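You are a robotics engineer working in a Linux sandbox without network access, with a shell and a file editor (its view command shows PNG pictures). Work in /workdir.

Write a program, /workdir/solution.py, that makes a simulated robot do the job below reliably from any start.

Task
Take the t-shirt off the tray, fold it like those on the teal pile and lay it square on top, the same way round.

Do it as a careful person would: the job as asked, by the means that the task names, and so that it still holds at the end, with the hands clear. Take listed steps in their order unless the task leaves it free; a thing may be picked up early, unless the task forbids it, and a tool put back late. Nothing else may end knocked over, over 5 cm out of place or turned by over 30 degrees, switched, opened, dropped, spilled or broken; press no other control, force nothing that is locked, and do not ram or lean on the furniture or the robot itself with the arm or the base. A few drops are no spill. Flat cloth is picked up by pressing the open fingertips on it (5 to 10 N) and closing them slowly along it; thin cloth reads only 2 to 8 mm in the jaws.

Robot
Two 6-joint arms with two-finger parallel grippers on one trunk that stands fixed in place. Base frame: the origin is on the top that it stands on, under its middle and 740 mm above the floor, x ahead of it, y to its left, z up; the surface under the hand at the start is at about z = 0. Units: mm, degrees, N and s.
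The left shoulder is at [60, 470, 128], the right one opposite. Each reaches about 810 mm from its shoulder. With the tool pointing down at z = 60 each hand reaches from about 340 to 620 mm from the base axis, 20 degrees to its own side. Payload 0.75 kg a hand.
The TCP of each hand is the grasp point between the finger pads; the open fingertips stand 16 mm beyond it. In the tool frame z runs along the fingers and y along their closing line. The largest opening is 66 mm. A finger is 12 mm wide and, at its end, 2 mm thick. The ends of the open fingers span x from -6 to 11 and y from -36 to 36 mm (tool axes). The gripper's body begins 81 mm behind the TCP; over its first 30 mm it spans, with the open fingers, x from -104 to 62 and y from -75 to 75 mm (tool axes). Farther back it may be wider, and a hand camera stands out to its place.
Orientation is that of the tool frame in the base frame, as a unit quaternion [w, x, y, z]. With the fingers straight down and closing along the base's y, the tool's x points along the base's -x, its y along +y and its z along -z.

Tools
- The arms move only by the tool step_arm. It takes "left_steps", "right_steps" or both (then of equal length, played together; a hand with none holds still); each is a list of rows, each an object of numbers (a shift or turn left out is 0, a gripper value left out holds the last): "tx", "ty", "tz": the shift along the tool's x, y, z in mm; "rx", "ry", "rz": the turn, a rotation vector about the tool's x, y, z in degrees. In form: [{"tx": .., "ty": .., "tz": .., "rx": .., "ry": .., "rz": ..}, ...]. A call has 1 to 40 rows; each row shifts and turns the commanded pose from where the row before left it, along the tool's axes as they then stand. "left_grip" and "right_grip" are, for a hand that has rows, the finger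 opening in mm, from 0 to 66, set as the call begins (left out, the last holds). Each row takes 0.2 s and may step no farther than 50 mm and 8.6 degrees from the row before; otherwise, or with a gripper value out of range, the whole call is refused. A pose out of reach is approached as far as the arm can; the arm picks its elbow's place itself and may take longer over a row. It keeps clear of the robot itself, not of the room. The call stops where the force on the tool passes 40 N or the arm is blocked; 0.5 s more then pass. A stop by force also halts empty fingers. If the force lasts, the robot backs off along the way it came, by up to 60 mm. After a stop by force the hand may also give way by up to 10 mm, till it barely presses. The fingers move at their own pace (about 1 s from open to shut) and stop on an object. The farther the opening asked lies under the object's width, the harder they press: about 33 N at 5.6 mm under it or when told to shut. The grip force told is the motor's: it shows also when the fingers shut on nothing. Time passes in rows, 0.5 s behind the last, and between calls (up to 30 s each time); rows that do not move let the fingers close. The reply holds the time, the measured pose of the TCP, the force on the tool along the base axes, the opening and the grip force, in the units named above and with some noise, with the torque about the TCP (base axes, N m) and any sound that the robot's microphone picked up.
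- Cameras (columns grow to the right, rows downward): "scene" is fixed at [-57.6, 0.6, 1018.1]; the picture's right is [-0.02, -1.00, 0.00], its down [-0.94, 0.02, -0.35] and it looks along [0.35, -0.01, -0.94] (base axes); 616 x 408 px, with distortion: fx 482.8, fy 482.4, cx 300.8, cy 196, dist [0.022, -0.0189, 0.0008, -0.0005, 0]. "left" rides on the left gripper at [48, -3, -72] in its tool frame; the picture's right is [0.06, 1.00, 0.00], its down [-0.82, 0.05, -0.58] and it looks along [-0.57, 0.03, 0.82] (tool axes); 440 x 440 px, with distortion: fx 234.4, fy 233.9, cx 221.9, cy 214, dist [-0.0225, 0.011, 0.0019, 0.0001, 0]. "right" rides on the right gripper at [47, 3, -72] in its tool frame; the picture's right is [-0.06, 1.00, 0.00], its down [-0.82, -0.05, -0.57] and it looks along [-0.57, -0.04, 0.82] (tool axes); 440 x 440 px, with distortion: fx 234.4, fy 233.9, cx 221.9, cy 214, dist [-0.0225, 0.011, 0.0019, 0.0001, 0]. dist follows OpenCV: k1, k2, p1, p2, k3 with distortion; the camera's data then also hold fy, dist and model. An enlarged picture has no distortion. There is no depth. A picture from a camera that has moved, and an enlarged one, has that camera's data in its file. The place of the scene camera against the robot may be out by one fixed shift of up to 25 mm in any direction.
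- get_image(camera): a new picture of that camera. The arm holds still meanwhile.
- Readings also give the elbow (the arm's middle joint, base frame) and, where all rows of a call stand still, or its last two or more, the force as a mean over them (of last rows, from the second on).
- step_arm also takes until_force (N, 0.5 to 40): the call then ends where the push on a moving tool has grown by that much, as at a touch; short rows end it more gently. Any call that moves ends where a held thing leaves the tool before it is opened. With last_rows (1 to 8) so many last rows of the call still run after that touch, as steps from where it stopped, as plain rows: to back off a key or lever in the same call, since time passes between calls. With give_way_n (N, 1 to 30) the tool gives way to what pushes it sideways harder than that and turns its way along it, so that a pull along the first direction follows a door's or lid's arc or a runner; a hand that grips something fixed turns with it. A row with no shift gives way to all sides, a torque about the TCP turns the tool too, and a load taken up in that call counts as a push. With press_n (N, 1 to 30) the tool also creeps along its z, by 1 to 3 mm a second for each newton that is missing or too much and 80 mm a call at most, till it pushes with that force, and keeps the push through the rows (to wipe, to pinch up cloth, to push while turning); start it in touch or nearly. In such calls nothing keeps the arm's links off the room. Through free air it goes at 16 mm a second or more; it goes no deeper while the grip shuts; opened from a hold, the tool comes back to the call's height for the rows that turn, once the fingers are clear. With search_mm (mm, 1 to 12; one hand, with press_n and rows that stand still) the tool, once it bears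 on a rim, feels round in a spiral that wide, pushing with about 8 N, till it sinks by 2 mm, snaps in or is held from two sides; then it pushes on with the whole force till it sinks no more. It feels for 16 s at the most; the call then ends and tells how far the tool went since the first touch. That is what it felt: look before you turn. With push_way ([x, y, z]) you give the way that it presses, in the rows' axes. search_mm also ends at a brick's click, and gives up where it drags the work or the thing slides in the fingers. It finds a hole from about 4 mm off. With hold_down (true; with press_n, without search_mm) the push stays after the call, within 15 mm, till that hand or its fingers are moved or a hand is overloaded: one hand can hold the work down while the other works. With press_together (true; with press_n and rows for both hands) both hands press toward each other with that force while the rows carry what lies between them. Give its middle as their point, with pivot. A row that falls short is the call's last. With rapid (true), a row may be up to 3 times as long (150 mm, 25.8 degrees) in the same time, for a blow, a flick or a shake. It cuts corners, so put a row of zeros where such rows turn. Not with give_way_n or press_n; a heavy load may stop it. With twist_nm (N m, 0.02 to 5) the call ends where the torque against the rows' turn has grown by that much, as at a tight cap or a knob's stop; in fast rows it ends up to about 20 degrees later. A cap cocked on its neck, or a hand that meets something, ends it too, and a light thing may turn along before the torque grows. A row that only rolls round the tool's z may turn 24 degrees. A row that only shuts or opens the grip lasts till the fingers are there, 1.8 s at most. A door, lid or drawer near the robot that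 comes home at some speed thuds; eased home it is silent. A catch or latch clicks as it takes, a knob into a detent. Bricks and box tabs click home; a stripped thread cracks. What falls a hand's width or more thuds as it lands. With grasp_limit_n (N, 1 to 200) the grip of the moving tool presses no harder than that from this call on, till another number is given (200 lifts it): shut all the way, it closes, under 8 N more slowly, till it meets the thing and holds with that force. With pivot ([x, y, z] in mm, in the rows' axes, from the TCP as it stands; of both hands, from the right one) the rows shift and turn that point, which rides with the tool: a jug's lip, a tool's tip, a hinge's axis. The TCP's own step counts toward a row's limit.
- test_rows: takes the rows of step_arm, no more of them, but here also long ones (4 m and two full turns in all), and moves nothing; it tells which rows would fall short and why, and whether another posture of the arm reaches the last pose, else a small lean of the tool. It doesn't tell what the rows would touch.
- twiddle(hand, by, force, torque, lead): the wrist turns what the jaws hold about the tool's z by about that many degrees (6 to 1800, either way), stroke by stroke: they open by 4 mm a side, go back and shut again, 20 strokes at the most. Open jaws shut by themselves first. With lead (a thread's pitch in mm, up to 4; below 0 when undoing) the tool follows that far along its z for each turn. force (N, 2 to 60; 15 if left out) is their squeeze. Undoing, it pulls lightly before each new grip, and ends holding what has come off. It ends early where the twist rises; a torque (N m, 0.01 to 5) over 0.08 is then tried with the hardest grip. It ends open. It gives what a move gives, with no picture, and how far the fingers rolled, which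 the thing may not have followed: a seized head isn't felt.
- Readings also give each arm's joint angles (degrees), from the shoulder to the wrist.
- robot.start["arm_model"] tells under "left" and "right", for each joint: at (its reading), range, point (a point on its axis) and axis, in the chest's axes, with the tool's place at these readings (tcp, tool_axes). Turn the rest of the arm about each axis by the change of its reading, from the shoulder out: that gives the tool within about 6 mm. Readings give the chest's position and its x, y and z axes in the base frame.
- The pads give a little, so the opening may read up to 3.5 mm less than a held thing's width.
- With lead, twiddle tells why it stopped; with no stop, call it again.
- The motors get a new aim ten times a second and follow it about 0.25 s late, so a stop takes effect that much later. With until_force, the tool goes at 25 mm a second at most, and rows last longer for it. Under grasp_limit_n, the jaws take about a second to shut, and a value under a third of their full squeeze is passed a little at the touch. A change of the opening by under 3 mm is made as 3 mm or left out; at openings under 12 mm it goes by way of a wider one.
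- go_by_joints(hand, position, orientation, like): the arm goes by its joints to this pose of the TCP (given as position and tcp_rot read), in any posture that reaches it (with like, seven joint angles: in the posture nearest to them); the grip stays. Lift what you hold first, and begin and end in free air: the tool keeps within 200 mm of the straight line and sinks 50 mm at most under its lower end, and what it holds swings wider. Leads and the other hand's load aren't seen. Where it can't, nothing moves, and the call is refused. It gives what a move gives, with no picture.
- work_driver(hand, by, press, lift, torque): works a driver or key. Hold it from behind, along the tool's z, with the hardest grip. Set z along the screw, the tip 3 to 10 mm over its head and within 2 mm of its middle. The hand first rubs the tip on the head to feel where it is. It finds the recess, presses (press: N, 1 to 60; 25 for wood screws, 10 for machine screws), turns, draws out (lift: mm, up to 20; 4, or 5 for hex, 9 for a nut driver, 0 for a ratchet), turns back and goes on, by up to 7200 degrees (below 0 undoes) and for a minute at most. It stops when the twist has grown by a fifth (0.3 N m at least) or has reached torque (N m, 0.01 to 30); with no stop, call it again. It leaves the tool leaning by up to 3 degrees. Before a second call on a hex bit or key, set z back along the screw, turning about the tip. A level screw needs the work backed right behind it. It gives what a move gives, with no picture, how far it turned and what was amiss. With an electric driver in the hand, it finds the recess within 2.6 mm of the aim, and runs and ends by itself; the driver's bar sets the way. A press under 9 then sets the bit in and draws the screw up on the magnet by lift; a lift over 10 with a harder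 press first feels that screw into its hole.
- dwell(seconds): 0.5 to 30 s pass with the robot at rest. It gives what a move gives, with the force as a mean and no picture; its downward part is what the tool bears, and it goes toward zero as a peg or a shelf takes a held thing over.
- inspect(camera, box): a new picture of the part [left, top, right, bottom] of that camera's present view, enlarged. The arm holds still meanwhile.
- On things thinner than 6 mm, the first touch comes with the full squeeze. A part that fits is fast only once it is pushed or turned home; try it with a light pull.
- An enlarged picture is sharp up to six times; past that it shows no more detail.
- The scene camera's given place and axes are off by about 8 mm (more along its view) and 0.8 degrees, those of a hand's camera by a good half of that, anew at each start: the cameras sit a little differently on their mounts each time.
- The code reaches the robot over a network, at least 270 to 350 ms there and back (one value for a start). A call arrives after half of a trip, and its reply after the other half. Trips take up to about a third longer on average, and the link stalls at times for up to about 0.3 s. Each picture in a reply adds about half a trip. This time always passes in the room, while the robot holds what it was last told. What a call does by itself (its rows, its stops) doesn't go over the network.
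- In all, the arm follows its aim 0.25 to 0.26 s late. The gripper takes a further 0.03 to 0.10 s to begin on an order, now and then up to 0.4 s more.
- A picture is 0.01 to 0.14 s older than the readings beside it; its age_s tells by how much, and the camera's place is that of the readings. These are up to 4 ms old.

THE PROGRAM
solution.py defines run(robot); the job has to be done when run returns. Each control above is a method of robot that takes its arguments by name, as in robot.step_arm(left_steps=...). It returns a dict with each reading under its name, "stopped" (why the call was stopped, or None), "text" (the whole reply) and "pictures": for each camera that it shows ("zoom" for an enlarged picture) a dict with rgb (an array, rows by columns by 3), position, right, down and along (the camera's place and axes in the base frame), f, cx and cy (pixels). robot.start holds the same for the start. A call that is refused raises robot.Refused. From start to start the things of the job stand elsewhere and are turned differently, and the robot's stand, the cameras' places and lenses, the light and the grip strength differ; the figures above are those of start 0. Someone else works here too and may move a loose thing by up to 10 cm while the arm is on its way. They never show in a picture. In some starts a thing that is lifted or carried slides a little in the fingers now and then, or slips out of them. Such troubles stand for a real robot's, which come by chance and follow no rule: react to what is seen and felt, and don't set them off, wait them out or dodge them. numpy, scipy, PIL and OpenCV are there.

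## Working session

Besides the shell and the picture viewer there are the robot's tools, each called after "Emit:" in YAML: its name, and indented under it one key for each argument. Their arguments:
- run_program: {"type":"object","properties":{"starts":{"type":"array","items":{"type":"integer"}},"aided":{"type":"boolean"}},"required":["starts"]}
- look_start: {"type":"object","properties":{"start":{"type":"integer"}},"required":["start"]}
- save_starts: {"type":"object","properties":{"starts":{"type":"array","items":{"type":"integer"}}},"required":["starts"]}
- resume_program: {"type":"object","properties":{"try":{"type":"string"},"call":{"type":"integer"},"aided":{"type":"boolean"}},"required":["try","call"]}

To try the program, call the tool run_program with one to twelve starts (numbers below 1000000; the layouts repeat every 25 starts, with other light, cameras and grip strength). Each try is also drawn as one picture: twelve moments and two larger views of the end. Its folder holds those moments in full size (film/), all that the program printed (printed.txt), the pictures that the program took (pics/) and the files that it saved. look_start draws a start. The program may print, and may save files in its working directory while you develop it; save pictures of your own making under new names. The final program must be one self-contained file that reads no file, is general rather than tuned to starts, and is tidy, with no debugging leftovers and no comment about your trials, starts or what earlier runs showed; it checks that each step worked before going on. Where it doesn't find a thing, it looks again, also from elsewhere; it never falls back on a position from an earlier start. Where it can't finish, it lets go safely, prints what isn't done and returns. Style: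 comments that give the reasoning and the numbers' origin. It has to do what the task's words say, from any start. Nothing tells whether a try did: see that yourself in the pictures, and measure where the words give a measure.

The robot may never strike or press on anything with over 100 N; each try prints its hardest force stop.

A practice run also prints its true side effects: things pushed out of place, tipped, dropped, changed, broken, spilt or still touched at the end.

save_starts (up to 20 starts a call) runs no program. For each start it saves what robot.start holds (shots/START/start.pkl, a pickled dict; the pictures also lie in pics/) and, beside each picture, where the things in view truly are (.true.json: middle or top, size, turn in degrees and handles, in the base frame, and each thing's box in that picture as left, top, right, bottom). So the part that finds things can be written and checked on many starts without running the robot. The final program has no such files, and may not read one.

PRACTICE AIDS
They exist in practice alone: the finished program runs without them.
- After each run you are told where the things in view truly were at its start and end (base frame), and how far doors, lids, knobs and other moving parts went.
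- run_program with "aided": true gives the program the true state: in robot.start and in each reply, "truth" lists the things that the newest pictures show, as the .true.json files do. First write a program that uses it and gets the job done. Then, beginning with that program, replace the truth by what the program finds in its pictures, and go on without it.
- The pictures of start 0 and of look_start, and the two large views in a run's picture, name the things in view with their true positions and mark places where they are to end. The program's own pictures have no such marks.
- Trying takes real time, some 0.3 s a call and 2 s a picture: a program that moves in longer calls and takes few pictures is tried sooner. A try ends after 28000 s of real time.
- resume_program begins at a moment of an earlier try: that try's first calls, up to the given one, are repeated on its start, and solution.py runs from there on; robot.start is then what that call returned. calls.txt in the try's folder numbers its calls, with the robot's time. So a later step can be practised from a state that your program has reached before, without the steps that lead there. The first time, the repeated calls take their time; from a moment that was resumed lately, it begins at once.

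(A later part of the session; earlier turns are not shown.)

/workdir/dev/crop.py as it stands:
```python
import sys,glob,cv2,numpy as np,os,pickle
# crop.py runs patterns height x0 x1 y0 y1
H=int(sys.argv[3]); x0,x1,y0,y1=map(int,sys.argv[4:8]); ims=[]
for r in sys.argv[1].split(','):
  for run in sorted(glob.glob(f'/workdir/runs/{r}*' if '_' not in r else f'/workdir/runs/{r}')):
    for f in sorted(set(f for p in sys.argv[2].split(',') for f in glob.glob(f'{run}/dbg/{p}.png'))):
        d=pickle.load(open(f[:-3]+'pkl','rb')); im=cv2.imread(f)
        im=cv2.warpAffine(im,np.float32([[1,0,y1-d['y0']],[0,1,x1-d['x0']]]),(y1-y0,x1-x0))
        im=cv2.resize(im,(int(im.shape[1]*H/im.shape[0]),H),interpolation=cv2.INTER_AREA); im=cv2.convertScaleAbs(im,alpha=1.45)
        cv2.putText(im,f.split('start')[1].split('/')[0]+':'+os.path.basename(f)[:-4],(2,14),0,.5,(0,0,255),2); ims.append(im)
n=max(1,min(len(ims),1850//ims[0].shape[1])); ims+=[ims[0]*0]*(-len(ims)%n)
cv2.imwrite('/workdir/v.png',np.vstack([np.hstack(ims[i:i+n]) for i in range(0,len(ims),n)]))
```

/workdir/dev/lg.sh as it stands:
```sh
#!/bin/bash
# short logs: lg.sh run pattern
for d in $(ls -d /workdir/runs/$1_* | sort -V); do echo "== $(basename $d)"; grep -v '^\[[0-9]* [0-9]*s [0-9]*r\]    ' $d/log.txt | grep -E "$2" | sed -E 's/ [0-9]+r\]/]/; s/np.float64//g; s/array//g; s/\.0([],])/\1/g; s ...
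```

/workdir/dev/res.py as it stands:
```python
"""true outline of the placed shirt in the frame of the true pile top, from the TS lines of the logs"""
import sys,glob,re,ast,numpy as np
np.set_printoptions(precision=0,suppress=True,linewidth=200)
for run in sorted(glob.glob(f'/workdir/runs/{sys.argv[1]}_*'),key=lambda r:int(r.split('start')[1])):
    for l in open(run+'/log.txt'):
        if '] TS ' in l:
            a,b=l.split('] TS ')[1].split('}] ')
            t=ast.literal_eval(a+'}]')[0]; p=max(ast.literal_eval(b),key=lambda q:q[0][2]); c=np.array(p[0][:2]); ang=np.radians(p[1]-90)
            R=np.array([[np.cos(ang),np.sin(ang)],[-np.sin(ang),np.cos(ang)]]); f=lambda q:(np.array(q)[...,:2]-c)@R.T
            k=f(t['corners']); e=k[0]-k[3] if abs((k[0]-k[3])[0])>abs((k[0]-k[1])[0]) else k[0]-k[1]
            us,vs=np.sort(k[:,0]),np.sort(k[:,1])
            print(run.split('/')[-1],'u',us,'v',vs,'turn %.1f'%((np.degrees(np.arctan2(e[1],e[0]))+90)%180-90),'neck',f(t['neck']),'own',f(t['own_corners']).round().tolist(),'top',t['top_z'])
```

Emit:
run_program:
  starts: [160,161,162,163,164,165,166,167,168,169,170,171]
  aided: true

```text
start 160: the program ran to its end; ended at 1152 s after 419 calls; force stops 10, the hardest at 47 N; side effects: club shirt is still touched; picture: runs/037_start160/film.png
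truly, at the start (base frame, mm): teal t-shirt middle [298.0, -132.0, 32.0], its own corners (two of the hem, then the upper outer ends) [[408.0, -153.0, 6.0], [282.0, -74.0, 5.0], [289.0, -92.0, 24.0], [354.0, -201.0, 5.0]], the middle of its top edge [226.0, -131.0, 9.0], 21% lying open; folded teal t-shirt middle [321.0, 583.0, 31.0], turned 91.0 degrees; folded teal t-shirt middle [313.0, 578.0, 10.0], turned 89.0 degrees; laundry tray middle [295.0, -133.0, 11.0], turned 106.0 degrees
truly, at the end (base frame, mm): teal t-shirt middle [246.0, 163.0, 22.0], its own corners (two of the hem, then the upper outer ends) [[166.0, 107.0, 15.0], [169.0, 171.0, 14.0], [416.0, 82.0, 13.0], [248.0, 173.0, 1.0]], the middle of its top edge [414.0, 98.0, 1.0], 26% lying open; laundry tray middle [217.0, -486.0, 11.0], turned 177.0 degrees
 N (the readings are from after the stop); the commanded pose is now the measured one
293 s, spread out: there is nothing in the fingers
295 s, find shirt: stopped in row 2 (right hand): the force on the tool passed its limit at 40 N (the readings are from after the stop); the commanded pose is now the measured one
364 s, spread out: there is nothing in the fingers
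366 s, find shirt: stopped in row 2 (right hand): the force on the tool passed its limit at 47 N (the readings are from after the stop); the commanded pose is now the measured one
499 s, spread out: no corner of the shirt comes free
537 s, spread out: there is nothing in the fingers
538 s, find shirt: stopped in row 2 (right hand): the force on the tool passed its limit at 41 N (the readings are from after the stop); the commanded pose is now the measured one
618 s, spread out: there is nothing in the fingers
619 s, find shirt: stopped in row 2 (right hand): the force on the tool passed its limit at 40 N (the readings are from after the stop); the commanded pose is now the measured one
660 s, fold and stack: the shirt would not lie flat
695 s, spread out: there is nothing in the fingers
736 s, spread out: stopped in row 20 (right hand): the force on the tool passed its limit at 41 N (the readings are from after the stop); the commanded pose is now the measured one
809 s, spread out: there is nothing in the fingers
855 s, spread out: there is nothing in the fingers
857 s, find shirt: stopped in row 2 (right hand): the force on the tool passed its limit at 40 N (the readings are from after the stop); the commanded pose is now the measured one
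928 s, spread out: there is nothing in the fingers
929 s, find shirt: stopped in row 2 (right hand): the force on the tool passed its limit at 40 N (the readings are from after the stop); the commanded pose is now the measured one
998 s, spread out: there is nothing in the fingers
999 s, find shirt: stopped in row 2 (right hand): the force on the tool passed its limit at 40 N (the readings are from after the stop); the commanded pose is now the measured one
1072 s, spread out: there is nothing in the fingers
1074 s, find shirt: stopped in row 2 (right hand): the force on the tool passed its limit at 40 N (the readings are from after the stop); the commanded pose is now the measured one
1108 s, fold and stack: the shirt would not lie flat
1129 s, spread out: stopped in row 3 (left hand): the held thing left the tool; the commanded pose is now the measured one

start 161: the program ran to its end; ended at 786 s after 281 calls; force stops 0; side effects: none; picture: runs/037_start161/film.png
truly, at the start (base frame, mm): teal t-shirt middle [315.0, -205.0, 32.0], its own corners (two of the hem, then the upper outer ends) [[423.0, -237.0, 6.0], [306.0, -145.0, 5.0], [311.0, -164.0, 24.0], [364.0, -279.0, 5.0]], the middle of its top edge [245.0, -196.0, 9.0], 21% lying open; folded teal t-shirt middle [321.0, 583.0, 31.0], turned 91.0 degrees; folded teal t-shirt middle [313.0, 578.0, 10.0], turned 89.0 degrees; laundry tray middle [313.0, -206.0, 11.0], turned 100.0 degrees
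truly, at the end (base frame, mm): teal t-shirt middle [314.0, 584.0, 56.0], its own corners (two of the hem, then the upper outer ends) [[217.0, 524.0, 50.0], [213.0, 638.0, 51.0], [243.0, 604.0, 60.0], [251.0, 547.0, 52.0]], the middle of its top edge [193.0, 579.0, 43.0], 28% lying open; laundry tray middle [309.0, -210.0, 11.0], turned 100.0 degrees; folded teal t-shirt middle [300.0, 574.0, 31.0], turned 88.0 degrees; folded teal t-shirt middle [295.0, 573.0, 10.0], turned 88.0 degrees
168 s, spread out: stopped in row 15 (left hand): the held thing left the tool; the commanded pose is now the measured one
263 s, spread out: stopped in row 15 (left hand): the held thing left the tool; the commanded pose is now the measured one

start 162: the program ran to its end; ended at 680 s after 255 calls; force stops 0; side effects: none; picture: runs/037_start162/film.png
truly, at the start (base frame, mm): teal t-shirt middle [299.0, -127.0, 32.0], its own corners (two of the hem, then the upper outer ends) [[411.0, -143.0, 6.0], [282.0, -69.0, 5.0], [289.0, -87.0, 24.0], [358.0, -194.0, 5.0]], the middle of its top edge [228.0, -129.0, 9.0], 21% lying open; folded teal t-shirt middle [321.0, 583.0, 31.0], turned 91.0 degrees; folded teal t-shirt middle [313.0, 578.0, 10.0], turned 89.0 degrees
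truly, at the end (base frame, mm): teal t-shirt middle [328.0, 580.0, 56.0], its own corners (two of the hem, then the upper outer ends) [[220.0, 496.0, 48.0], [245.0, 614.0, 56.0], [277.0, 634.0, 66.0], [281.0, 553.0, 64.0]], the middle of its top edge [207.0, 580.0, 45.0], 28% lying open; laundry tray middle [299.0, -135.0, 11.0], turned 106.0 degrees; folded teal t-shirt middle [311.0, 579.0, 31.0], turned 91.0 degrees; folded teal t-shirt middle [302.0, 575.0, 10.0], turned 89.0 degrees

start 163: the program ran to its end; ended at 1152 s after 404 calls; force stops 0; side effects: club pile was pushed out of place; picture: runs/037_start163/film.png
truly, at the start (base frame, mm): teal t-shirt middle [297.0, -231.0, 32.0], its own corners (two of the hem, then the upper outer ends) [[406.0, -260.0, 6.0], [286.0, -172.0, 5.0], [291.0, -190.0, 24.0], [348.0, -304.0, 5.0]], the middle of its top edge [226.0, -225.0, 9.0], 21% lying open; folded teal t-shirt middle [321.0, 583.0, 31.0], turned 91.0 degrees; folded teal t-shirt middle [313.0, 578.0, 10.0], turned 89.0 degrees; laundry tray middle [295.0, -232.0, 11.0], turned 102.0 degrees
truly, at the end (base frame, mm): teal t-shirt middle [332.0, 194.0, 57.0], its own corners (two of the hem, then the upper outer ends) [[226.0, 135.0, 48.0], [239.0, 228.0, 54.0], [294.0, 218.0, 66.0], [278.0, 222.0, 59.0]], the middle of its top edge [217.0, 185.0, 44.0], 27% lying open; folded teal t-shirt middle [321.0, 190.0, 31.0], turned 90.0 degrees; folded teal t-shirt middle [309.0, 194.0, 10.0], turned 90.0 degrees
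414 s, fold and stack: the shirt is not square on the pile (out by 26 mm, turned by 7 degrees)
585 s, spread out: stopped in row 23 (left hand): the held thing left the tool; the commanded pose is now the measured one
820 s, spread out: stopped in row 18 (left hand): the held thing left the tool; the commanded pose is now the measured one

start 164: the program ran to its end; ended at 500 s after 197 calls; force stops 0; side effects: none; picture: runs/037_start164/film.png
truly, at the start (base frame, mm): teal t-shirt middle [265.0, -196.0, 32.0], its own corners (two of the hem, then the upper outer ends) [[347.0, -274.0, 6.0], [284.0, -138.0, 5.0], [280.0, -157.0, 24.0], [275.0, -284.0, 5.0]], the middle of its top edge [206.0, -156.0, 9.0], 21% lying open; folded teal t-shirt middle [321.0, 583.0, 31.0], turned 91.0 degrees; folded teal t-shirt middle [313.0, 578.0, 10.0], turned 89.0 degrees; laundry tray middle [263.0, -196.0, 11.0], turned 73.0 degrees
truly, at the end (base frame, mm): teal t-shirt middle [323.0, 573.0, 56.0], its own corners (two of the hem, then the upper outer ends) [[229.0, 543.0, 46.0], [229.0, 659.0, 43.0], [249.0, 572.0, 48.0], [252.0, 534.0, 54.0]], the middle of its top edge [192.0, 570.0, 42.0], 29% lying open; laundry tray middle [256.0, -200.0, 11.0], turned 72.0 degrees; folded teal t-shirt middle [313.0, 567.0, 31.0], turned 91.0 degrees; folded teal t-shirt middle [304.0, 561.0, 10.0], turned 92.0 degrees

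start 165: the program ran to its end; ended at 453 s after 177 calls; force stops 0; side effects: none; picture: runs/037_start165/film.png
truly, at the start (base frame, mm): teal t-shirt middle [272.0, -146.0, 32.0], its own corners (two of the hem, then the upper outer ends) [[367.0, -206.0, 6.0], [280.0, -86.0, 5.0], [279.0, -105.0, 24.0], [298.0, -231.0, 5.0]], the middle of its top edge [207.0, -118.0, 9.0], 21% lying open; folded teal t-shirt middle [321.0, 583.0, 31.0], turned 91.0 degrees; folded teal t-shirt middle [313.0, 578.0, 10.0], turned 89.0 degrees; laundry tray middle [270.0, -146.0, 11.0], turned 84.0 degrees
truly, at the end (base frame, mm): teal t-shirt middle [327.0, 582.0, 55.0], its own corners (two of the hem, then the upper outer ends) [[221.0, 512.0, 54.0], [208.0, 644.0, 52.0], [297.0, 547.0, 69.0], [290.0, 562.0, 49.0]], the middle of its top edge [211.0, 574.0, 43.0], 27% lying open; laundry tray middle [269.0, -150.0, 11.0], turned 85.0 degrees; folded teal t-shirt middle [316.0, 582.0, 31.0], turned 92.0 degrees; folded teal t-shirt middle [300.0, 577.0, 10.0], turned 91.0 degrees

start 166: the program ran to its end; ended at 505 s after 199 calls; force stops 0; side effects: none; picture: runs/037_start166/film.png
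truly, at the start (base frame, mm): teal t-shirt middle [292.0, -145.0, 32.0], its own corners (two of the hem, then the upper outer ends) [[373.0, -222.0, 6.0], [311.0, -87.0, 5.0], [306.0, -106.0, 24.0], [301.0, -233.0, 5.0]], the middle of its top edge [233.0, -105.0, 9.0], 21% lying open; folded teal t-shirt middle [321.0, 583.0, 31.0], turned 91.0 degrees; folded teal t-shirt middle [313.0, 578.0, 10.0], turned 89.0 degrees; laundry tray middle [289.0, -144.0, 11.0], turned 73.0 degrees
truly, at the end (base frame, mm): teal t-shirt middle [330.0, 581.0, 54.0], its own corners (two of the hem, then the upper outer ends) [[232.0, 503.0, 46.0], [245.0, 674.0, 55.0], [260.0, 633.0, 57.0], [270.0, 586.0, 50.0]], the middle of its top edge [201.0, 584.0, 43.0], 30% lying open; laundry tray middle [292.0, -151.0, 11.0], turned 70.0 degrees; folded teal t-shirt middle [321.0, 576.0, 31.0], turned 90.0 degrees; folded teal t-shirt middle [311.0, 569.0, 10.0], turned 90.0 degrees

start 167: the program ran to its end; ended at 720 s after 295 calls; force stops 1, the hardest at 40 N; side effects: none; picture: runs/037_start167/film.png
truly, at the start (base frame, mm): teal t-shirt middle [287.0, -216.0, 32.0], its own corners (two of the hem, then the upper outer ends) [[397.0, -244.0, 6.0], [276.0, -156.0, 5.0], [281.0, -175.0, 24.0], [339.0, -288.0, 5.0]], the middle of its top edge [216.0, -210.0, 9.0], 21% lying open; folded teal t-shirt middle [321.0, 583.0, 31.0], turned 91.0 degrees; folded teal t-shirt middle [313.0, 578.0, 10.0], turned 89.0 degrees; laundry tray middle [285.0, -217.0, 11.0], turned 102.0 degrees
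truly, at the end (base frame, mm): teal t-shirt middle [324.0, 585.0, 54.0], its own corners (two of the hem, then the upper outer ends) [[219.0, 527.0, 51.0], [218.0, 636.0, 46.0], [257.0, 573.0, 54.0], [266.0, 531.0, 52.0]], the middle of its top edge [202.0, 577.0, 43.0], 28% lying open; laundry tray middle [285.0, -225.0, 11.0], turned 103.0 degrees; folded teal t-shirt middle [306.0, 581.0, 31.0], turned 95.0 degrees; folded teal t-shirt middle [295.0, 574.0, 10.0], turned 94.0 degrees
307 s, halve: stopped in row 8 (right hand): the held thing left the tool; the commanded pose is now the measured one
324 s, halve: the shirt is not where it should lie
327 s, halve: the shirt is not where it should lie
327 s, fold and stack: the shirt is not where it should lie
582 s, fetch pile: stopped in row 32 (left hand): the force on the tool passed its limit at 40 N (the readings are from after the stop); the commanded pose is now the measured one
600 s, fetch pile: the pile does not stand free and in full view

start 168: the program ran to its end; ended at 464 s after 179 calls; force stops 0; side effects: none; picture: runs/037_start168/film.png
truly, at the start (base frame, mm): teal t-shirt middle [297.0, -144.0, 32.0], its own corners (two of the hem, then the upper outer ends) [[401.0, -189.0, 6.0], [295.0, -84.0, 5.0], [297.0, -103.0, 24.0], [337.0, -224.0, 5.0]], the middle of its top edge [228.0, -128.0, 9.0], 21% lying open; folded teal t-shirt middle [321.0, 583.0, 31.0], turned 91.0 degrees; folded teal t-shirt middle [313.0, 578.0, 10.0], turned 89.0 degrees; laundry tray middle [295.0, -145.0, 11.0], turned 93.0 degrees
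truly, at the end (base frame, mm): teal t-shirt middle [302.0, 596.0, 56.0], its own corners (two of the hem, then the upper outer ends) [[201.0, 501.0, 45.0], [199.0, 632.0, 47.0], [237.0, 628.0, 63.0], [245.0, 549.0, 58.0]], the middle of its top edge [187.0, 569.0, 44.0], 28% lying open; laundry tray middle [295.0, -154.0, 11.0], turned 95.0 degrees; folded teal t-shirt middle [296.0, 591.0, 31.0], turned 101.0 degrees; folded teal t-shirt middle [289.0, 573.0, 10.0], turned 98.0 degrees

start 169: the program ran to its end; ended at 440 s after 181 calls; force stops 0; side effects: none; picture: runs/037_start169/film.png
truly, at the start (base frame, mm): teal t-shirt middle [265.0, -167.0, 32.0], its own corners (two of the hem, then the upper outer ends) [[375.0, -193.0, 6.0], [252.0, -108.0, 5.0], [258.0, -127.0, 24.0], [318.0, -239.0, 5.0]], the middle of its top edge [194.0, -163.0, 9.0], 21% lying open; folded teal t-shirt middle [321.0, 583.0, 31.0], turned 91.0 degrees; folded teal t-shirt middle [313.0, 578.0, 10.0], turned 89.0 degrees; laundry tray middle [263.0, -168.0, 11.0], turned 104.0 degrees
truly, at the end (base frame, mm): teal t-shirt middle [312.0, 587.0, 57.0], its own corners (two of the hem, then the upper outer ends) [[243.0, 495.0, 54.0], [235.0, 620.0, 46.0], [239.0, 621.0, 51.0], [263.0, 579.0, 46.0]], the middle of its top edge [183.0, 578.0, 43.0], 30% lying open; laundry tray middle [277.0, -174.0, 11.0], turned 96.0 degrees; folded teal t-shirt middle [297.0, 570.0, 10.0], turned 95.0 degrees

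start 170: the program ran to its end; ended at 459 s after 176 calls; force stops 0; side effects: none; picture: runs/037_start170/film.png
truly, at the start (base frame, mm): teal t-shirt middle [270.0, -181.0, 32.0], its own corners (two of the hem, then the upper outer ends) [[370.0, -234.0, 6.0], [273.0, -121.0, 5.0], [274.0, -140.0, 24.0], [304.0, -264.0, 5.0]], the middle of its top edge [203.0, -159.0, 9.0], 21% lying open; folded teal t-shirt middle [321.0, 583.0, 31.0], turned 91.0 degrees; folded teal t-shirt middle [313.0, 578.0, 10.0], turned 89.0 degrees; laundry tray middle [268.0, -182.0, 11.0], turned 89.0 degrees
truly, at the end (base frame, mm): teal t-shirt middle [315.0, 589.0, 56.0], its own corners (two of the hem, then the upper outer ends) [[233.0, 493.0, 47.0], [223.0, 620.0, 48.0], [270.0, 627.0, 66.0], [249.0, 516.0, 67.0]], the middle of its top edge [190.0, 586.0, 40.0], 28% lying open; laundry tray middle [263.0, -186.0, 11.0], turned 89.0 degrees; folded teal t-shirt middle [313.0, 587.0, 31.0], turned 97.0 degrees; folded teal t-shirt middle [297.0, 577.0, 10.0], turned 95.0 degrees

start 171: the program ran to its end; ended at 1151 s after 437 calls; force stops 0; side effects: club shirt is still touched; picture: runs/037_start171/film.png
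truly, at the start (base frame, mm): teal t-shirt middle [262.0, -160.0, 32.0], its own corners (two of the hem, then the upper outer ends) [[372.0, -182.0, 6.0], [247.0, -101.0, 5.0], [253.0, -119.0, 24.0], [316.0, -230.0, 5.0]], the middle of its top edge [190.0, -157.0, 9.0], 21% lying open; folded teal t-shirt middle [321.0, 583.0, 31.0], turned 91.0 degrees; folded teal t-shirt middle [313.0, 578.0, 10.0], turned 89.0 degrees; laundry tray middle [259.0, -161.0, 11.0], turned 105.0 degrees
truly, at the end (base frame, mm): teal t-shirt middle [243.0, -9.0, 10.0], its own corners (two of the hem, then the upper outer ends) [[380.0, 53.0, 2.0], [150.0, 254.0, 2.0], [440.0, 104.0, 4.0], [177.0, -274.0, 15.0]], the middle of its top edge [323.0, -156.0, 3.0], 54% lying open; laundry tray middle [360.0, -491.0, 11.0], turned 88.0 degrees
448 s, fold and stack: the shirt is not square on the pile (out by 15 mm, turned by 3 degrees)
848 s, fold and stack: the shirt is not square on the pile (out by 13 mm, turned by 11 degrees)
944 s, spread out: the cloth is out of reach
1049 s, spread out: there is nothing in the fingers
```

```bash
cd /workdir; python3 dev/res.py 037; dev/lg.sh 037 'TROUBLE|strip|packet|judge|GOOD|Error|laid|held' 150 | grep -v 'start160' | awk '/^==/{p=($2!~/160/)} p' | head -190
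```

```text
037_start161 u [-106.  -98.  114.  125.] v [-99. -81. 104. 107.] turn 4.6 neck [-108.    2.] own [[-84.0, -53.0], [-89.0, 62.0], [-58.0, 28.0], [-50.0, -29.0]] top 78.0
037_start162 u [-97. -93. 115. 124.] v [-106. -100.  102.  105.] turn 1.6 neck [-103.    1.] own [[-94.0, -83.0], [-66.0, 34.0], [-33.0, 54.0], [-32.0, -28.0]] top 79.0
037_start163 u [-120. -114.  104.  106.] v [-112. -107.   91.   95.] turn -1.5 neck [-123.    3.] own [[-98.0, -94.0], [-96.0, 17.0], [-55.0, -10.0], [-66.0, -64.0]] top 78.0
037_start164 u [-111. -109.  118.  126.] v [-96. -78.  98. 102.] turn 4.3 neck [-121.    5.] own [[-84.0, -23.0], [-82.0, 93.0], [-64.0, 5.0], [-61.0, -32.0]] top 79.0
037_start165 u [-99. -95. 118. 121.] v [-106.  -97.   96.   96.] turn 2.5 neck [-106.   -6.] own [[-98.0, -68.0], [-105.0, 64.0], [-20.0, -37.0], [-27.0, -22.0]] top 78.0
037_start166 u [-101.  -99.  117.  120.] v [-113. -100.  102.  105.] turn 3.5 neck [-120.    6.] own [[-88.0, -77.0], [-76.0, 96.0], [-62.0, 56.0], [-52.0, 8.0]] top 75.0
037_start167 u [-99. -96. 122. 126.] v [-99. -96.  96.  99.] turn 0.7 neck [-104.    3.] own [[-92.0, -49.0], [-83.0, 60.0], [-50.0, -6.0], [-45.0, -49.0]] top 76.0
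037_start168 u [-107. -100.  112.  119.] v [-100.  -90.  100.  104.] turn 2.6 neck [-111.   -3.] own [[-110.0, -73.0], [-88.0, 58.0], [-51.0, 46.0], [-59.0, -32.0]] top 80.0
037_start169 u [-112. -100.  109.  113.] v [-121.  -98.  100.  101.] turn 6.0 neck [-123.    8.] own [[-73.0, -85.0], [-66.0, 43.0], [-63.0, 43.0], [-43.0, -2.0]] top 81.0
037_start170 u [-112. -104.  107.  124.] v [-98. -91.  96. 110.] turn -1.8 neck [-120.   13.] own [[-91.0, -85.0], [-84.0, 43.0], [-37.0, 44.0], [-71.0, -64.0]] top 79.0
037_start171 u [-119. -106.  114.  135.] v [-101.  -97.   91.  102.] turn 1.2 neck [-124.   -2.] own [[-70.0, -111.0], [-87.0, 78.0], [-67.0, 50.0], [-44.0, -32.0]] top 74.0
037_start171 u [-114.  -95.  109.  121.] v [-101.  -98.  102.  104.] turn 0.9 neck [-113.   -8.] own [[-72.0, -85.0], [-87.0, 99.0], [-59.0, 73.0], [-31.0, -50.0]] top 80.0
== 037_start161
[69 168s] TROUBLE spread_out stopped in row 15 (left hand): the held thing left the tool; the commanded pose is now the measured one
[98 263s] TROUBLE spread_out stopped in row 15 (left hand): the held thing left the tool; the commanded pose is now the measured one
[156 440s] laid [ 525.2 -108.7] 174.0 [447. 443.4 448.8] 326 187 1
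[188 546s] laid [557.9 -62.4] 178.8 [483. 476.2 476.1] 343 225 4
[225 636s] strip [[-98, 104], [-97, 105], [-94, 107], [-86, 101], [-69, 93]] [202. 202.2 201.4 187. 162.3]
[234 665s] packet [433.7 -62.9] 1.2 [240.6 204.1] fill 0.9
[257 727s] held [-2.9 5.8] 2.0
[261 736s] judge neck [-113.7 3. ] slant 1.5 spacing 59.9 [-5.4 3.1 -8.1 -5.4]
[261 736s] GOOD
== 037_start162
[159 439s] laid [560.3 -49.3] -179.6 [484.4 483.3 477.3] 346 221 1
[199 528s] strip [[-107, 102], [-106, 104], [-102, 105], [-92, 100], [-74, 91]] [209.1 210.1 207. 192. 165. ]
[208 556s] packet [430.8 -49.7] -0.4 [235.6 218.1] fill 0.9
[231 616s] held [-0.3 1.6] 2.0
[235 630s] judge neck [-103.8 2.4] slant -0.3 spacing 57.3 [ 8. -1.5 -6. 0.5]
[235 630s] GOOD
== 037_start163
[82 206s] laid [563.1 -44.9] -179.2 [488.4 480.1 478.1] 348 223 2
[123 298s] strip [[-96, 105], [-100, 106], [-103, 107], [-95, 102], [-88, 93]] [201.2 206.2 209.8 197.1 181.1]
[131 328s] packet [432.7 -46.8] 2.9 [237.9 215.8] fill 0.9
[154 389s] held [-3.6 22.5] 2.0
[158 403s] held [ 1.4 -1.8] 7.9
[162 414s] judge neck [-99.7 -7.4] slant 6.9 spacing 56.8 [26. 2.8 -9. 15.9]
[162 414s] TROUBLE fold_and_stack the shirt is not square on the pile (out by 26 mm, turned by 7 degrees)
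[215 585s] TROUBLE spread_out stopped in row 23 (left hand): the held thing left the tool; the commanded pose is now the measured one
[284 820s] TROUBLE spread_out stopped in row 18 (left hand): the held thing left the tool; the commanded pose is now the measured one
[330 960s] laid [565.1 -49.1] -179.5 [479.9 487.1 479.5] 345 225 1
[371 1053s] strip [[-100, 100], [-104, 95], [-103, 94], [-96, 94], [-88, 91]] [200.2 198.2 197. 190. 179. ]
[379 1084s] packet [438.8 -44.7] 0.3 [249.6 203.6] fill 0.9
[402 1146s] held [8. 1.8] 2.0
 if j.now['clock']>1150: raise RuntimeError('late')
RuntimeError: late
== 037_start164
[92 235s] laid [552.1 -43.4] -179.0 [482.8 480.3 475.8] 349 223 0
[137 334s] strip [[-87, 104], [-84, 104], [-83, 106], [-79, 103], [-69, 92]] [190.3 187.9 189.2 182.1 161. ]
[145 359s] packet [415.8 -56.5] 0.6 [237.8 196.9] fill 0.9
[169 424s] held [ -7. -22.3] 2.0
[173 439s] held [-0.1 -1.9] -3.8
[177 448s] judge neck [-112.7 -0.9] slant 2.6 spacing 53.8 [ 4.3 2.3 2.5 -2.5]
[177 448s] GOOD
== 037_start165
[82 210s] laid [559.6 -57.3] 179.6 [475.6 474.7 471.8] 342 221 1
[121 301s] strip [[-98, 105], [-100, 103], [-100, 103], [-97, 97], [-85, 89]] [203. 203.1 203.1 194. 173.1]
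[130 332s] packet [440. -60.] 0.0 [242. 210.] fill 0.9
[153 392s] held [ 5. -6.2] 2.0
[157 402s] judge neck [-102.8 -9.5] slant 4.9 spacing 56.8 [ 9.3 -3.4 -5.6 8.9]
[157 402s] GOOD
== 037_start166
[75 179s] laid [523.6 -65.1] -176.6 [453.6 452.3 440.6] 300 214 10
[95 243s] laid [543.1 -34.2] -178.1 [471. 475.2 460.8] 338 211 11
[139 337s] strip [[-101, 98], [-103, 101], [-102, 105], [-90, 100], [-68, 92]] [199.5 204.5 207.2 189.2 160.1]
[147 368s] packet [418.7 -34.4] 4.5 [237.3 213.5] fill 0.8
[170 429s] held [-7.9 -9.8] 2.0
[174 443s] held [-3.8 2.5] -0.6
[178 453s] judge neck [-112.9 3.7] slant -1.1 spacing 56.2 [3.7 6.6 1.3 3.2]
[178 453s] GOOD
== 037_start167
[82 200s] laid [562.6 -52.4] -178.9 [485.3 485.8 484.4] 341 229 1
[123 291s] strip [[-96, 100], [-100, 102], [-101, 104], [-98, 101], [-91, 89]] [196.1 202.3 205.3 199.1 179.2]
[128 307s] TROUBLE halve stopped in row 8 (right hand): the held thing left the tool; the commanded pose is now the measured one
[134 324s] TROUBLE halve the shirt is not where it should lie
[137 327s] TROUBLE halve the shirt is not where it should lie
[137 327s] TROUBLE fold_and_stack the shirt is not where it should lie
[175 436s] laid [556.8 -70.3] 177.4 [484. 481.6 468.2] 347 224 4
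[216 526s] strip [[-98, 103], [-96, 102], [-92, 102], [-87, 98], [-75, 89]] [200.6 198.4 194.7 185.2 163.3]
[224 552s] packet [433. -69.5] 0.0 [230. 203.] fill 0.9
[236 582s] TROUBLE fetch_pile stopped in row 32 (left hand): the force on the tool passed its limit at 40 N (the readings are from after the stop); th
[246 600s] TROUBLE fetch_pile the pile does not stand free and in full view
[271 660s] held [ 8.8 -7.5] 2.0
[275 669s] judge neck [-100.2 -2.1] slant 3.3 spacing 57.8 [10.8 -3.5 -7.8 -0.3]
[275 669s] GOOD
== 037_start168
[83 208s] laid [560.1 -56.4] 179.7 [474.8 473.2 476.4] 342 223 0
[120 295s] strip [[-101, 100], [-104, 103], [-106, 106], [-103, 99], [-88, 90]] [201. 206.9 212.1 202.1 178. ]
[128 324s] packet [435.3 -58.7] -1.2 [240.1 215.1] fill 0.8
[151 389s] held [-3.6 -9.7] 2.0
[155 403s] held [-5.8 2. ] -0.5
[159 413s] judge neck [-108.2 -9.7] slant 5.6 spacing 55.8 [ 4.1 0.4 -4.9 0.1]
[159 413s] GOOD
== 037_start169
[84 206s] laid [558.8 -39.2] -178.8 [473.2 476.8 473.7] 338 225 6
[125 297s] strip [[-102, 106], [-100, 101], [-95, 99], [-82, 88], [-68, 84]] [207.3 200.9 194.3 170.1 151.8]
[133 322s] packet [425. -41.] 0.0 [232. 218.] fill 0.9
[156 382s] held [-12.6 -0.2] 2.0
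[160 391s] judge neck [-123.5 3.1] slant -2.0 spacing 54.3 [ 0.8 0.6 0.4 13.7]
[160 391s] GOOD
== 037_start170
[82 206s] laid [556.8 -51.1] -179.5 [484.7 486.8 475.9] 338 209 0
[120 300s] strip [[-95, 106], [-101, 104], [-99, 100], [-94, 90], [-79, 90]] [201. 205.1 199.1 184. 169. ]
[129 336s] packet [433.2 -52.2] 2.0 [237.4 211.2] fill 0.9
[152 398s] held [-7.8 5.7] 2.0
[156 408s] judge neck [-118.5 19.7] slant -3.3 spacing 54.9 [ 4.5 -2.2 -6.4 -3.2]
[156 408s] GOOD
== 037_start171
[83 210s] laid [554.3 -39.9] -178.3 [475.6 481.4 474.7] 341 214 2
[140 331s] strip [[-100, 104], [-104, 107], [-104, 111], [-102, 104], [-90, 91]] [204.2 210.1 215.3 206.1 181.2]
[148 360s] packet [422. -51.] 0.0 [238. 220.] fill 0.8
[172 424s] held [-17.6 11.3] 2.0
[176 438s] held [-11.3 1.3] 4.9
[180 448s] judge neck [-116.5 -0.1] slant 3.2 spacing 57.1 [15.4 3.1 4.6 9. ]
[180 448s] TROUBLE fold_and_stack the shirt is not square on the pile (out by 15 mm, turned by 3 degrees)
[237 611s] laid [552.1 -30.6] -179.2 [473.4 483.3 489. ] 336 218 4
[304 747s] strip [[-101, 106], [-103, 107], [-99, 110], [-86, 101], [-69, 88]] [206.2 210.2 209.2 187. 157.1]
[312 777s] packet [421.6 -33.4] 2.0 [239.6 217.6] fill 0.8
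[335 838s] held [-3.3 -5.8] 2.0
[339 848s] judge neck [-100.8 -24.4] slant 10.7 spacing 55.9 [12.9 8. 0.5 -4.4]
[339 848s] TROUBLE fold_and_stack the shirt is not square on the pile (out by 13 mm, turned by 11 degrees)
[375 944s] TROUBLE spread_out the cloth is out of reach
[402 1026s] laid [554.3 -16.1] -177.0 [466. 480.5 480.6] 332 197 9
[406 1049s] TROUBLE spread_out there is nothing in the fingers
[422 1090s] laid [552.7 -21.1] -175.8 [465.1 467.6 474.9] 342 197 12
 if j.now['clock']>1150: raise RuntimeError('late')
RuntimeError: late
```

```bash
cd /workdir; grep -n '' runs/037_start160/log.txt | sed -n '55,175p' | sed -E 's/ [0-9]+r\]/]/; s/  +/ /g' | cut -c1-190
```

```text
55:[71 135s] r [ 306.6 -206. 307.9] F[-2.5 -2.5 -0.9] g66.1/0
56:[73 139s] r [ 306.6 -546.4 222.7] F[-5.3 1.2 -5. ] g66.1/0
57:[73 139s] tray [246.5 -80.4] -42.3 [268.3 339.9]
58:[74 139s] tray [246.5 -80.6] -42.4 [268.8 340.1]
59:[75 143s] r [ 145.5 -209.2 -2.1] F[ 1.1 -0.8 9.1] g39.8/0
60:[76 145s] r [ 145.4 -209.2 -3.5] F[-0.8 0.8 8.5] g5.6/26
61:[77 149s] r [ 370.2 -657.7 -2.4] F[-6.4 4.4 -2.5] g3.1/26
62:[78 151s] r [ 370. -659.5 -2.2] F[-6.2 3.7 0.1] g30.0/0
63:[79 153s] r [ 309.7 -552.5 214. ] F[ 0.6 -0.4 -4.4] g30.0/0
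64:[81 153s] flatten [] 46767 print 0
65:[81 153s] hem fit 0.41 -67
66:[82 158s] l [477.3 93.9 16.1] F[ 2.7 -3.5 3.1] g44.0/0
67:[83 161s] l [477.9 93.1 1.2] F[ 7.9 -6.7 14.9] g43.4/0
68:[84 164s] l [476.4 92.5 0.9] F[-4. 3.1 8.6] g3.1/26
69:[85 171s] l [320. 397.7 198.5] F[ 6.4 -1.5 2.3] g3.1/26
70:[87 178s] l [317.5 149.1 32.9] F[ 5.4 -8.5 -1.4] g3.1/27
71:[88 181s] l [317.5 150.1 32.1] F[-0.8 0. -0.1] g49.8/0
72:[89 184s] l [296.8 536.5 231.4] F[-4.1 -0.6 -6. ] g49.8/0
73:[92 190s] l [ 383.9 -119.6 12. ] F[ 4.5 -7.5 7.6] g43.7/0
74:[93 192s] l [ 384.2 -119.9 11.8] F[ 1.1 -1.7 8.5] g43.7/0
75:[94 196s] l [ 383.4 -123.2 9.2] F[-5.3 9.9 6.8] g3.6/26
76:[95 203s] l [321.5 396.1 197.3] F[ 8.2 -1.6 2.9] g3.6/26
77:[97 209s] r [298.8 168.2 31.7] F[ -1.8 -15.9 31.3] g41.2/0
78:[98 211s] r [297.3 166.2 31.7] F[ 9.4 20.3 9.7] g44.5/2
79:[99 214s] r [309.6 160.2 29.2] F[12. 14.8 7.6] g0.0/18
80:[99 214s] TROUBLE spread_out there is nothing in the fingers
81:[100 215s] r [296.9 164.4 29.6] F[6.4 9.4 3.2] g23.5/0 stops so far: 1, the hardest at 40 N stopped in row 2 (right hand): the force on the tool passed its limit at 40 N (the readings are
82:[100 215s] TROUBLE find_shirt stopped in row 2 (right hand): the force on the tool passed its limit at 40 N (the readings are from after the stop); the commanded pose is now the measured 
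83:[101 216s] r [300.4 171.9 31.2] F[ -8.9 -18.8 5.2] g39.2/0 stops so far: 1, the hardest at 40 N
84:[102 221s] r [ 294.5 -548.5 219.7] F[-6.2 2.3 -5.5] g39.5/0 stops so far: 1, the hardest at 40 N
85:[103 227s] l [150.5 161.6 44.4] F[ 2.5 -8.1 -0.8] g3.6/25 stops so far: 1, the hardest at 40 N
86:[104 229s] l [149. 161.4 43.3] F[-1.4 0.7 -0.2] g39.5/0 stops so far: 1, the hardest at 40 N
87:[105 232s] l [298.7 534.4 230.9] F[-5.3 -1.6 -5.3] g39.5/0 stops so far: 1, the hardest at 40 N
88:[107 232s] flatten ['missed', 'missed'] 46943 print 0
89:[109 239s] l [248.9 176.6 10.8] F[ 1.6 -2.3 4.8] g59.6/0 stops so far: 1, the hardest at 40 N
90:[110 241s] l [249.3 176.5 7.9] F[2.3 0. 8.3] g59.6/0 stops so far: 1, the hardest at 40 N
91:[111 248s] l [248.5 176.1 5.6] F[ 1. -1.7 8.5] g7.8/9 stops so far: 1, the hardest at 40 N
92:[112 254s] l [149.4 162.2 50.4] F[ 1.9 -8.5 -0.4] g7.0/8 stops so far: 1, the hardest at 40 N
93:[113 257s] l [148.4 162.1 49.9] F[ 0. 0.8 -0.1] g49.8/0 stops so far: 1, the hardest at 40 N
94:[114 260s] l [297.2 535.9 235.2] F[-4.6 -1.3 -4.6] g49.8/0 stops so far: 1, the hardest at 40 N
95:[116 260s] flatten ['missed', 'missed', 'moved'] 47871 print 0
96:[116 260s] hem fit 0.51 76
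97:[117 265s] l [421.5 137.1 13. ] F[ 1.6 -1.4 3.4] g43.7/0 stops so far: 1, the hardest at 40 N
98:[118 267s] l [422.1 136.1 0.7] F[ 1.3 -1.1 12. ] g43.4/0 stops so far: 1, the hardest at 40 N
99:[119 274s] l [420.8 135.1 -0.2] F[ 4.6 -4. 8. ] g4.2/9 stops so far: 1, the hardest at 40 N
100:[120 281s] l [321.3 398.7 201.2] F[ 7.1 -2.2 3. ] g3.9/8 stops so far: 1, the hardest at 40 N
101:[122 286s] r [272.3 110.9 12.8] F[0.7 1. 3.4] g43.7/0 stops so far: 1, the hardest at 40 N
102:[123 289s] r [272.3 111.8 7.6] F[ 0.1 -3.7 4.6] g43.4/0 stops so far: 1, the hardest at 40 N
103:[124 291s] r [272.3 111.8 7.6] F[ 0.8 1.3 10.2] g43.4/0 stops so far: 1, the hardest at 40 N
104:[125 293s] r [269. 112.3 5.7] F[-0.7 0.2 10.7] g0.0/21 stops so far: 1, the hardest at 40 N
105:[125 293s] TROUBLE spread_out there is nothing in the fingers
106:[126 295s] r [286.1 109.7 7.8] F[3.6 7.3 0.2] g24.4/0 stops so far: 2, the hardest at 40 N stopped in row 2 (right hand): the force on the tool passed its limit at 40 N (the readings are
107:[126 295s] TROUBLE find_shirt stopped in row 2 (right hand): the force on the tool passed its limit at 40 N (the readings are from after the stop); the commanded pose is now the measured
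108:[127 296s] r [291.9 109.6 8.7] F[-10.6 -23.7 11.9] g40.3/0 stops so far: 2, the hardest at 40 N
109:[128 300s] r [ 294.5 -549.1 222.8] F[-4.7 2.8 -5.2] g40.3/0 stops so far: 2, the hardest at 40 N
110:[129 306s] l [151. 162.4 50. ] F[ 2.9 -8.1 -1.2] g3.9/10 stops so far: 2, the hardest at 40 N
111:[130 309s] l [150.2 162.6 49.5] F[ 0.2 0.2 -0.1] g39.8/0 stops so far: 2, the hardest at 40 N
112:[131 312s] l [297.9 537.2 235.1] F[-5.7 0.2 -4.9] g39.8/0 stops so far: 2, the hardest at 40 N
113:[133 312s] flatten ['missed', 'missed', 'moved', 'missed', 'missed'] 57979 print 0
114:[135 318s] l [270. 193.6 15.4] F[ 1.2 -1.2 4.1] g59.9/0 stops so far: 2, the hardest at 40 N
115:[136 320s] l [269.8 193.8 6.5] F[ 0.8 -2.1 7.5] g59.9/0 stops so far: 2, the hardest at 40 N
116:[137 324s] l [269.6 194. 4.4] F[-0.7 1.4 8.3] g5.0/26 stops so far: 2, the hardest at 40 N
117:[138 330s] l [149.6 162. 51. ] F[ 1.4 -8.5 -0.9] g4.8/26 stops so far: 2, the hardest at 40 N
118:[139 333s] l [148.6 162.4 50.4] F[-1.1 0.9 -0.3] g49.6/0 stops so far: 2, the hardest at 40 N
119:[140 336s] l [296.2 536.8 234.1] F[-4.4 -1.7 -5.5] g49.6/0 stops so far: 2, the hardest at 40 N
120:[142 336s] flatten ['missed', 'missed', 'moved', 'missed', 'missed', 'moved'] 40214 print 3
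121:[142 336s] hem fit 0.36 -145
122:[143 341s] l [394.3 104.2 11.7] F[ 2.1 -2.1 2.6] g43.7/0 stops so far: 2, the hardest at 40 N
123:[144 343s] l [394.7 103.4 2.7] F[ 0.9 -0.5 10.3] g43.4/0 stops so far: 2, the hardest at 40 N
124:[145 347s] l [393.7 102.7 1.8] F[ 0. -1.6 9.1] g3.6/21 stops so far: 2, the hardest at 40 N
125:[146 354s] l [321.5 396.8 198.4] F[ 6.8 -2.5 3.3] g3.6/21 stops so far: 2, the hardest at 40 N
126:[148 359s] r [372.5 77.2 19. ] F[ 6.9 5.3 15.7] g43.1/0 stops so far: 2, the hardest at 40 N
127:[149 362s] r [372.5 77. 19.1] F[ 7.5 5.7 14.3] g43.1/0 stops so far: 2, the hardest at 40 N
128:[150 364s] r [373.8 75.8 13.9] F[-4.6 -8.7 9. ] g0.0/20 stops so far: 2, the hardest at 40 N
129:[150 364s] TROUBLE spread_out there is nothing in the fingers
130:[151 366s] r [374.4 79.5 16.3] F[-1.1 -3. 4. ] g14.3/2 stops so far: 3, the hardest at 47 N stopped in row 2 (right hand): the force on the tool passed its limit at 47 N (the readings ar
131:[151 366s] TROUBLE find_shirt stopped in row 2 (right hand): the force on the tool passed its limit at 47 N (the readings are from after the stop); the commanded pose is now the measured
132:[152 369s] l [199.8 118.4 54.9] F[ 4.1 -7. -1.3] g3.6/21 r [ 202.4 -229.7 62.9] F[ 6.5 4.5 -1. ] g13.7/0 stops so far: 3, the hardest at 47 N
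133:[153 371s] l [198.5 118.4 54.3] F[ 0.1 -0.9 0. ] g39.5/0 r [ 199.2 -229.1 62. ] F[ 4.8 2.7 -0.4] g39.5/0 stops so far: 3, the hardest at 47 N
134:[154 375s] l [299.1 537.2 231.7] F[-5.8 -3. -6.3] g39.5/0 r [ 300.1 -553.5 225.4] F[-5.6 2.7 -5. ] g39.5/0 stops so far: 3, the hardest at 47 N
135:[156 375s] flatten ['missed', 'missed', 'moved', 'missed', 'missed', 'moved', 'missed', 'missed'] 40969 print 94
136:[158 382s] l [289.6 188.4 14. ] F[ 2.2 -1. 9.8] g59.6/0 stops so far: 3, the hardest at 47 N
137:[159 384s] l [289.2 188.8 13.6] F[ 1.1 -0.1 7.2] g59.6/0 stops so far: 3, the hardest at 47 N
138:[160 391s] l [288. 189.3 12.9] F[0.5 0.4 8.4] g7.0/9 stops so far: 3, the hardest at 47 N
139:[161 397s] l [149.3 161.8 50.6] F[ 3.3 -8.3 -1.2] g6.4/8 stops so far: 3, the hardest at 47 N
140:[162 399s] l [147.9 162.1 50.4] F[ 0.4 0.8 -0.3] g50.4/0 stops so far: 3, the hardest at 47 N
141:[163 403s] l [297.3 534.8 232.9] F[-5.9 -2.1 -5.8] g50.4/0 stops so far: 3, the hardest at 47 N
142:[165 403s] flatten ['missed', 'missed', 'moved', 'missed', 'missed', 'moved', 'missed', 'missed', 'moved'] 52275 print 0
143:[165 403s] hem fit 0.47 -116
144:[166 408s] l [453.3 93.4 12. ] F[ 3. -3. 5.4] g44.5/0 stops so far: 3, the hardest at 47 N
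145:[167 410s] l [453.6 93.4 6.4] F[ 4.1 -5. 8.7] g44.5/0 stops so far: 3, the hardest at 47 N
146:[168 414s] l [453. 92.2 5. ] F[ 4.4 -4.4 11.2] g3.6/26 stops so far: 3, the hardest at 47 N
147:[169 421s] l [320.6 396.7 198.5] F[ 6.9 -3.2 2.5] g3.4/26 stops so far: 3, the hardest at 47 N
148:[171 428s] l [315.2 150.6 35.4] F[ 5.7 -7.7 -1.2] g3.4/26 stops so far: 3, the hardest at 47 N
149:[172 430s] l [315.3 151.7 35.2] F[0.7 1.4 0.6] g50.4/0 stops so far: 3, the hardest at 47 N
150:[173 433s] l [297.3 537.8 234. ] F[-5.4 -0.5 -5.1] g50.4/0 stops so far: 3, the hardest at 47 N
151:[176 439s] l [ 292.5 -111.4 11.5] F[ 0.8 -3.7 4.3] g44.5/0 stops so far: 3, the hardest at 47 N
152:[177 442s] l [ 292.9 -112.5 8.1] F[-3.9 7.5 6.8] g44.2/0 stops so far: 3, the hardest at 47 N
153:[178 445s] l [ 294.1 -114. 8. ] F[-1.7 5.1 8.6] g6.2/16 stops so far: 3, the hardest at 47 N
154:[179 452s] l [321.1 396.7 195.6] F[ 6.5 -3. 2.5] g4.5/26 stops so far: 3, the hardest at 47 N
155:[181 459s] l [315.9 148.2 32.7] F[ 4.8 -8.4 -0.8] g4.2/26 stops so far: 3, the hardest at 47 N
156:[182 461s] l [315.6 149.1 32.3] F[-1. 1.6 0.5] g49.8/0 stops so far: 3, the hardest at 47 N
157:[183 464s] l [298.8 533.7 230.5] F[-5. -1.4 -5.1] g49.8/0 stops so far: 3, the hardest at 47 N
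158:[186 470s] l [ 289. -118.3 8.6] F[ 2.4 -3.3 3.5] g44.0/0 stops so far: 3, the hardest at 47 N
159:[187 473s] l [ 289.4 -118.9 6.4] F[-6.1 14.5 7.5] g43.7/0 stops so far: 3, the hardest at 47 N
160:[188 480s] l [ 290.3 -121.5 6.6] F[ 2.1 -5.2 9.8] g6.2/11 stops so far: 3, the hardest at 47 N
161:[189 487s] l [319.5 396.7 198.7] F[ 7. -2.7 2.7] g5.0/26 stops so far: 3, the hardest at 47 N
162:[191 494s] l [313.3 149.6 34.8] F[ 5. -8.1 -1.1] g5.0/26 stops so far: 3, the hardest at 47 N
163:[192 496s] l [313.3 150.2 34.6] F[-1.5 0. -0.5] g49.6/0 stops so far: 3, the hardest at 47 N
164:[193 499s] l [296.8 534.8 234.5] F[-4.8 -1.8 -4.8] g49.6/0 stops so far: 3, the hardest at 47 N
165:[195 499s] TROUBLE spread_out no corner of the shirt comes free
166:[196 502s] l [296.7 537. 235.1] F[-2.4 -0.4 -1.3] g39.5/0 r [ 302.2 -554.9 226.3] F[-0.7 0. -0.2] g39.5/0 stops so far: 3, the hardest at 47 N
167:[197 503s] l [296.9 537. 235.3] F[-2.6 -0.3 -1.8] g39.5/0 r [ 302.2 -554.9 226.3] F[ 0.2 -0.1 -0.3] g39.5/0 stops so far: 3, the hardest at 47 N
168:[199 503s] flatten ['missed', 'missed', 'moved', 'missed', 'missed', 'moved', 'missed', 'missed', 'moved', 'missed'] 40322 print 0
169:[199 503s] hem fit 0.4 -40
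170:[200 508s] l [420.1 50.6 10.5] F[ 3. -2.3 2.8] g43.7/0 stops so far: 3, the hardest at 47 N
171:[201 511s] l [420. 50.9 1.1] F[-3.3 6.1 6.2] g43.7/0 stops so far: 3, the hardest at 47 N
172:[202 512s] l [420.1 50.7 1.1] F[ 1.7 -1.8 9.4] g43.4/0 stops so far: 3, the hardest at 47 N
173:[203 519s] l [419.2 50. 0.2] F[ 3.9 -4.9 8.2] g3.6/4 stops so far: 3, the hardest at 47 N
174:[204 527s] l [319.7 395.6 203.2] F[ 6.6 -2.6 3.4] g1.7/26 stops so far: 3, the hardest at 47 N
175:[206 532s] r [335.6 72.2 12.2] F[ 1.7 -0.5 3.2] g43.7/0 stops so far: 3, the hardest at 47 N
```

```bash
cd /workdir; grep -n '' runs/037_start160/log.txt | sed -n '17,56p' | sed -E 's/ [0-9]+r\]/]/; s/  +/ /g' | cut -c1-190; ls runs/037_start160/dbg/*.png | head -30 | xargs -n1 basename | tr '\n' ' '; python3 dev/crop.py 037_start160 '0[3-9]*,10*' 380 -20 640 -560 470
```

```text
17:[30 51s] l [214.6 398.3 324.9] F[ 2.2 -1.6 5.7] g66.1/0
18:[32 54s] l [286.3 398.8 326.3] F[ 0.1 -0.9 3.6] g66.1/0
19:[34 58s] l [299.3 536.7 243.2] F[-1.2 -0.1 1.3] g66.1/0
20:[34 58s] footprint [320.1 590.7] 1.4 [234.5 217.6]
21:[36 62s] r [ 326.9 -124.7 29.9] F[1.4 2.2 3.9] g60.2/0
22:[37 65s] r [ 324.1 -128.7 11.8] F[1.1 1.3 3.5] g60.2/0
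23:[38 66s] r [ 323.5 -129.8 6.5] F[1.5 2.7 6.2] g60.2/0
24:[39 68s] r [ 324. -130. 4.4] F[3.4 3.2 9.3] g59.9/0
25:[40 72s] r [ 324. -130.9 1.5] F[1.5 1.6 9.2] g7.6/17
26:[41 74s] r [ 333.4 -134.6 285.3] F[ -8.8 -9.7 -10.1] g7.3/16 right hand out of reach, approached as far as the arm can: row 8 (row 8: joint 5 at its end (1 is at the shoulder); short by 2
27:[41 74s] TROUBLE unload_tray an arm fell short of its way
28:[42 76s] l [298.6 538.9 240.9] F[0.1 0.5 0. ] g40.0/0
29:[43 77s] l [298.7 538.9 240.9] F[-1.1 -0.3 -0.8] g40.0/0
30:[44 78s] r [ 334. -134.7 286.9] F[-8.1 -9.9 -9.5] g7.3/15 right hand out of reach, approached as far as the arm can: row 1 (row 1: joint 5 at its end (1 is at the shoulder); short by 18.0
31:[44 78s] TROUBLE unload_tray an arm fell short of its way
32:[45 80s] l [298.7 538.9 240.8] F[-1.4 -0.6 0.3] g40.0/0
33:[46 81s] l [298.7 538.9 240.8] F[-0.2 -0.5 0.6] g40.0/0
34:[47 82s] r [ 336.2 -136.8 290.2] F[-8.3 -9. -9. ] g7.3/15 right hand out of reach, approached as far as the arm can: row 1 (row 1: joint 5 at its end (1 is at the shoulder); short by 16.0
35:[47 82s] TROUBLE unload_tray an arm fell short of its way
36:[48 83s] l [298.8 538.9 240.7] F[-1.4 0.3 0.1] g40.0/0
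37:[49 84s] l [298.8 538.9 240.7] F[-1. 0.3 0.6] g40.0/0
38:[50 86s] r [ 342.5 -138.8 296.5] F[-4.4 -4.5 -6.5] g7.3/15 right hand out of reach, approached as far as the arm can: row 1 (row 1: joint 5 at its end (1 is at the shoulder); short by 11.
39:[50 86s] TROUBLE unload_tray an arm fell short of its way
40:[51 87s] l [298.8 538.9 240.6] F[-0.8 -0.4 1.4] g40.0/0
41:[52 88s] l [298.8 538.9 240.6] F[-1. 0. 0.] g40.0/0
42:[53 93s] r [166.4 166.9 53.4] F[ -3.5 -17.5 -2.4] g7.3/15
43:[54 95s] r [166. 167.3 52.3] F[-0.1 -3.6 0.3] g40.3/0
44:[55 99s] r [ 298.5 -549.3 219. ] F[-4.9 2.4 -4.9] g40.3/0
45:[57 105s] r [372.4 86.2 43.3] F[1.4 2.8 3.7] g60.2/0
46:[58 107s] r [371.6 87.9 33.4] F[2.1 3.2 4.7] g60.5/0
47:[59 109s] r [372.1 88.2 26.2] F[2.7 4. 4.8] g60.2/0
48:[60 111s] r [372.5 88.8 23.6] F[-2.7 -3.3 5.6] g60.2/0
49:[61 114s] r [375.4 88.7 18.7] F[-1.6 -2.8 5. ] g9.5/26
50:[62 119s] r [162.1 159.5 37. ] F[ 1.3 -3.4 3.1] g8.1/23
51:[63 121s] r [158.9 160.2 36.2] F[0.6 3.3 2.9] g50.1/0
52:[64 125s] r [ 305.5 -547.2 221.7] F[-6.8 1.6 -5.1] g50.1/0
53:[67 129s] r [ 187. -206.5 305.2] F[-3.1 -6.8 -6.2] g66.1/0
54:[69 132s] r [ 234.2 -203. 304.8] F[1.2 2.8 4.3] g66.1/0
55:[71 135s] r [ 306.6 -206. 307.9] F[-2.5 -2.5 -0.9] g66.1/0
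56:[73 139s] r [ 306.6 -546.4 222.7] F[-5.3 1.2 -5. ] g66.1/0
034_footprint.png 073_tray.png 074_tray.png 081_state.png 086_line.png 091_line.png 096_line.png 107_state.png 116_state.png 121_line.png 133_state.png 142_state.png 147_line.png 156_state.png 165_state.png 170_line.png 175_line.png 180_line.png 185_line.png 190_line.png 195_line.png 199_state.png 205_line.png 216_state.png 226_state.png 231_line.png 242_state.png 253_state.png 259_line.png 269_state.png 
```

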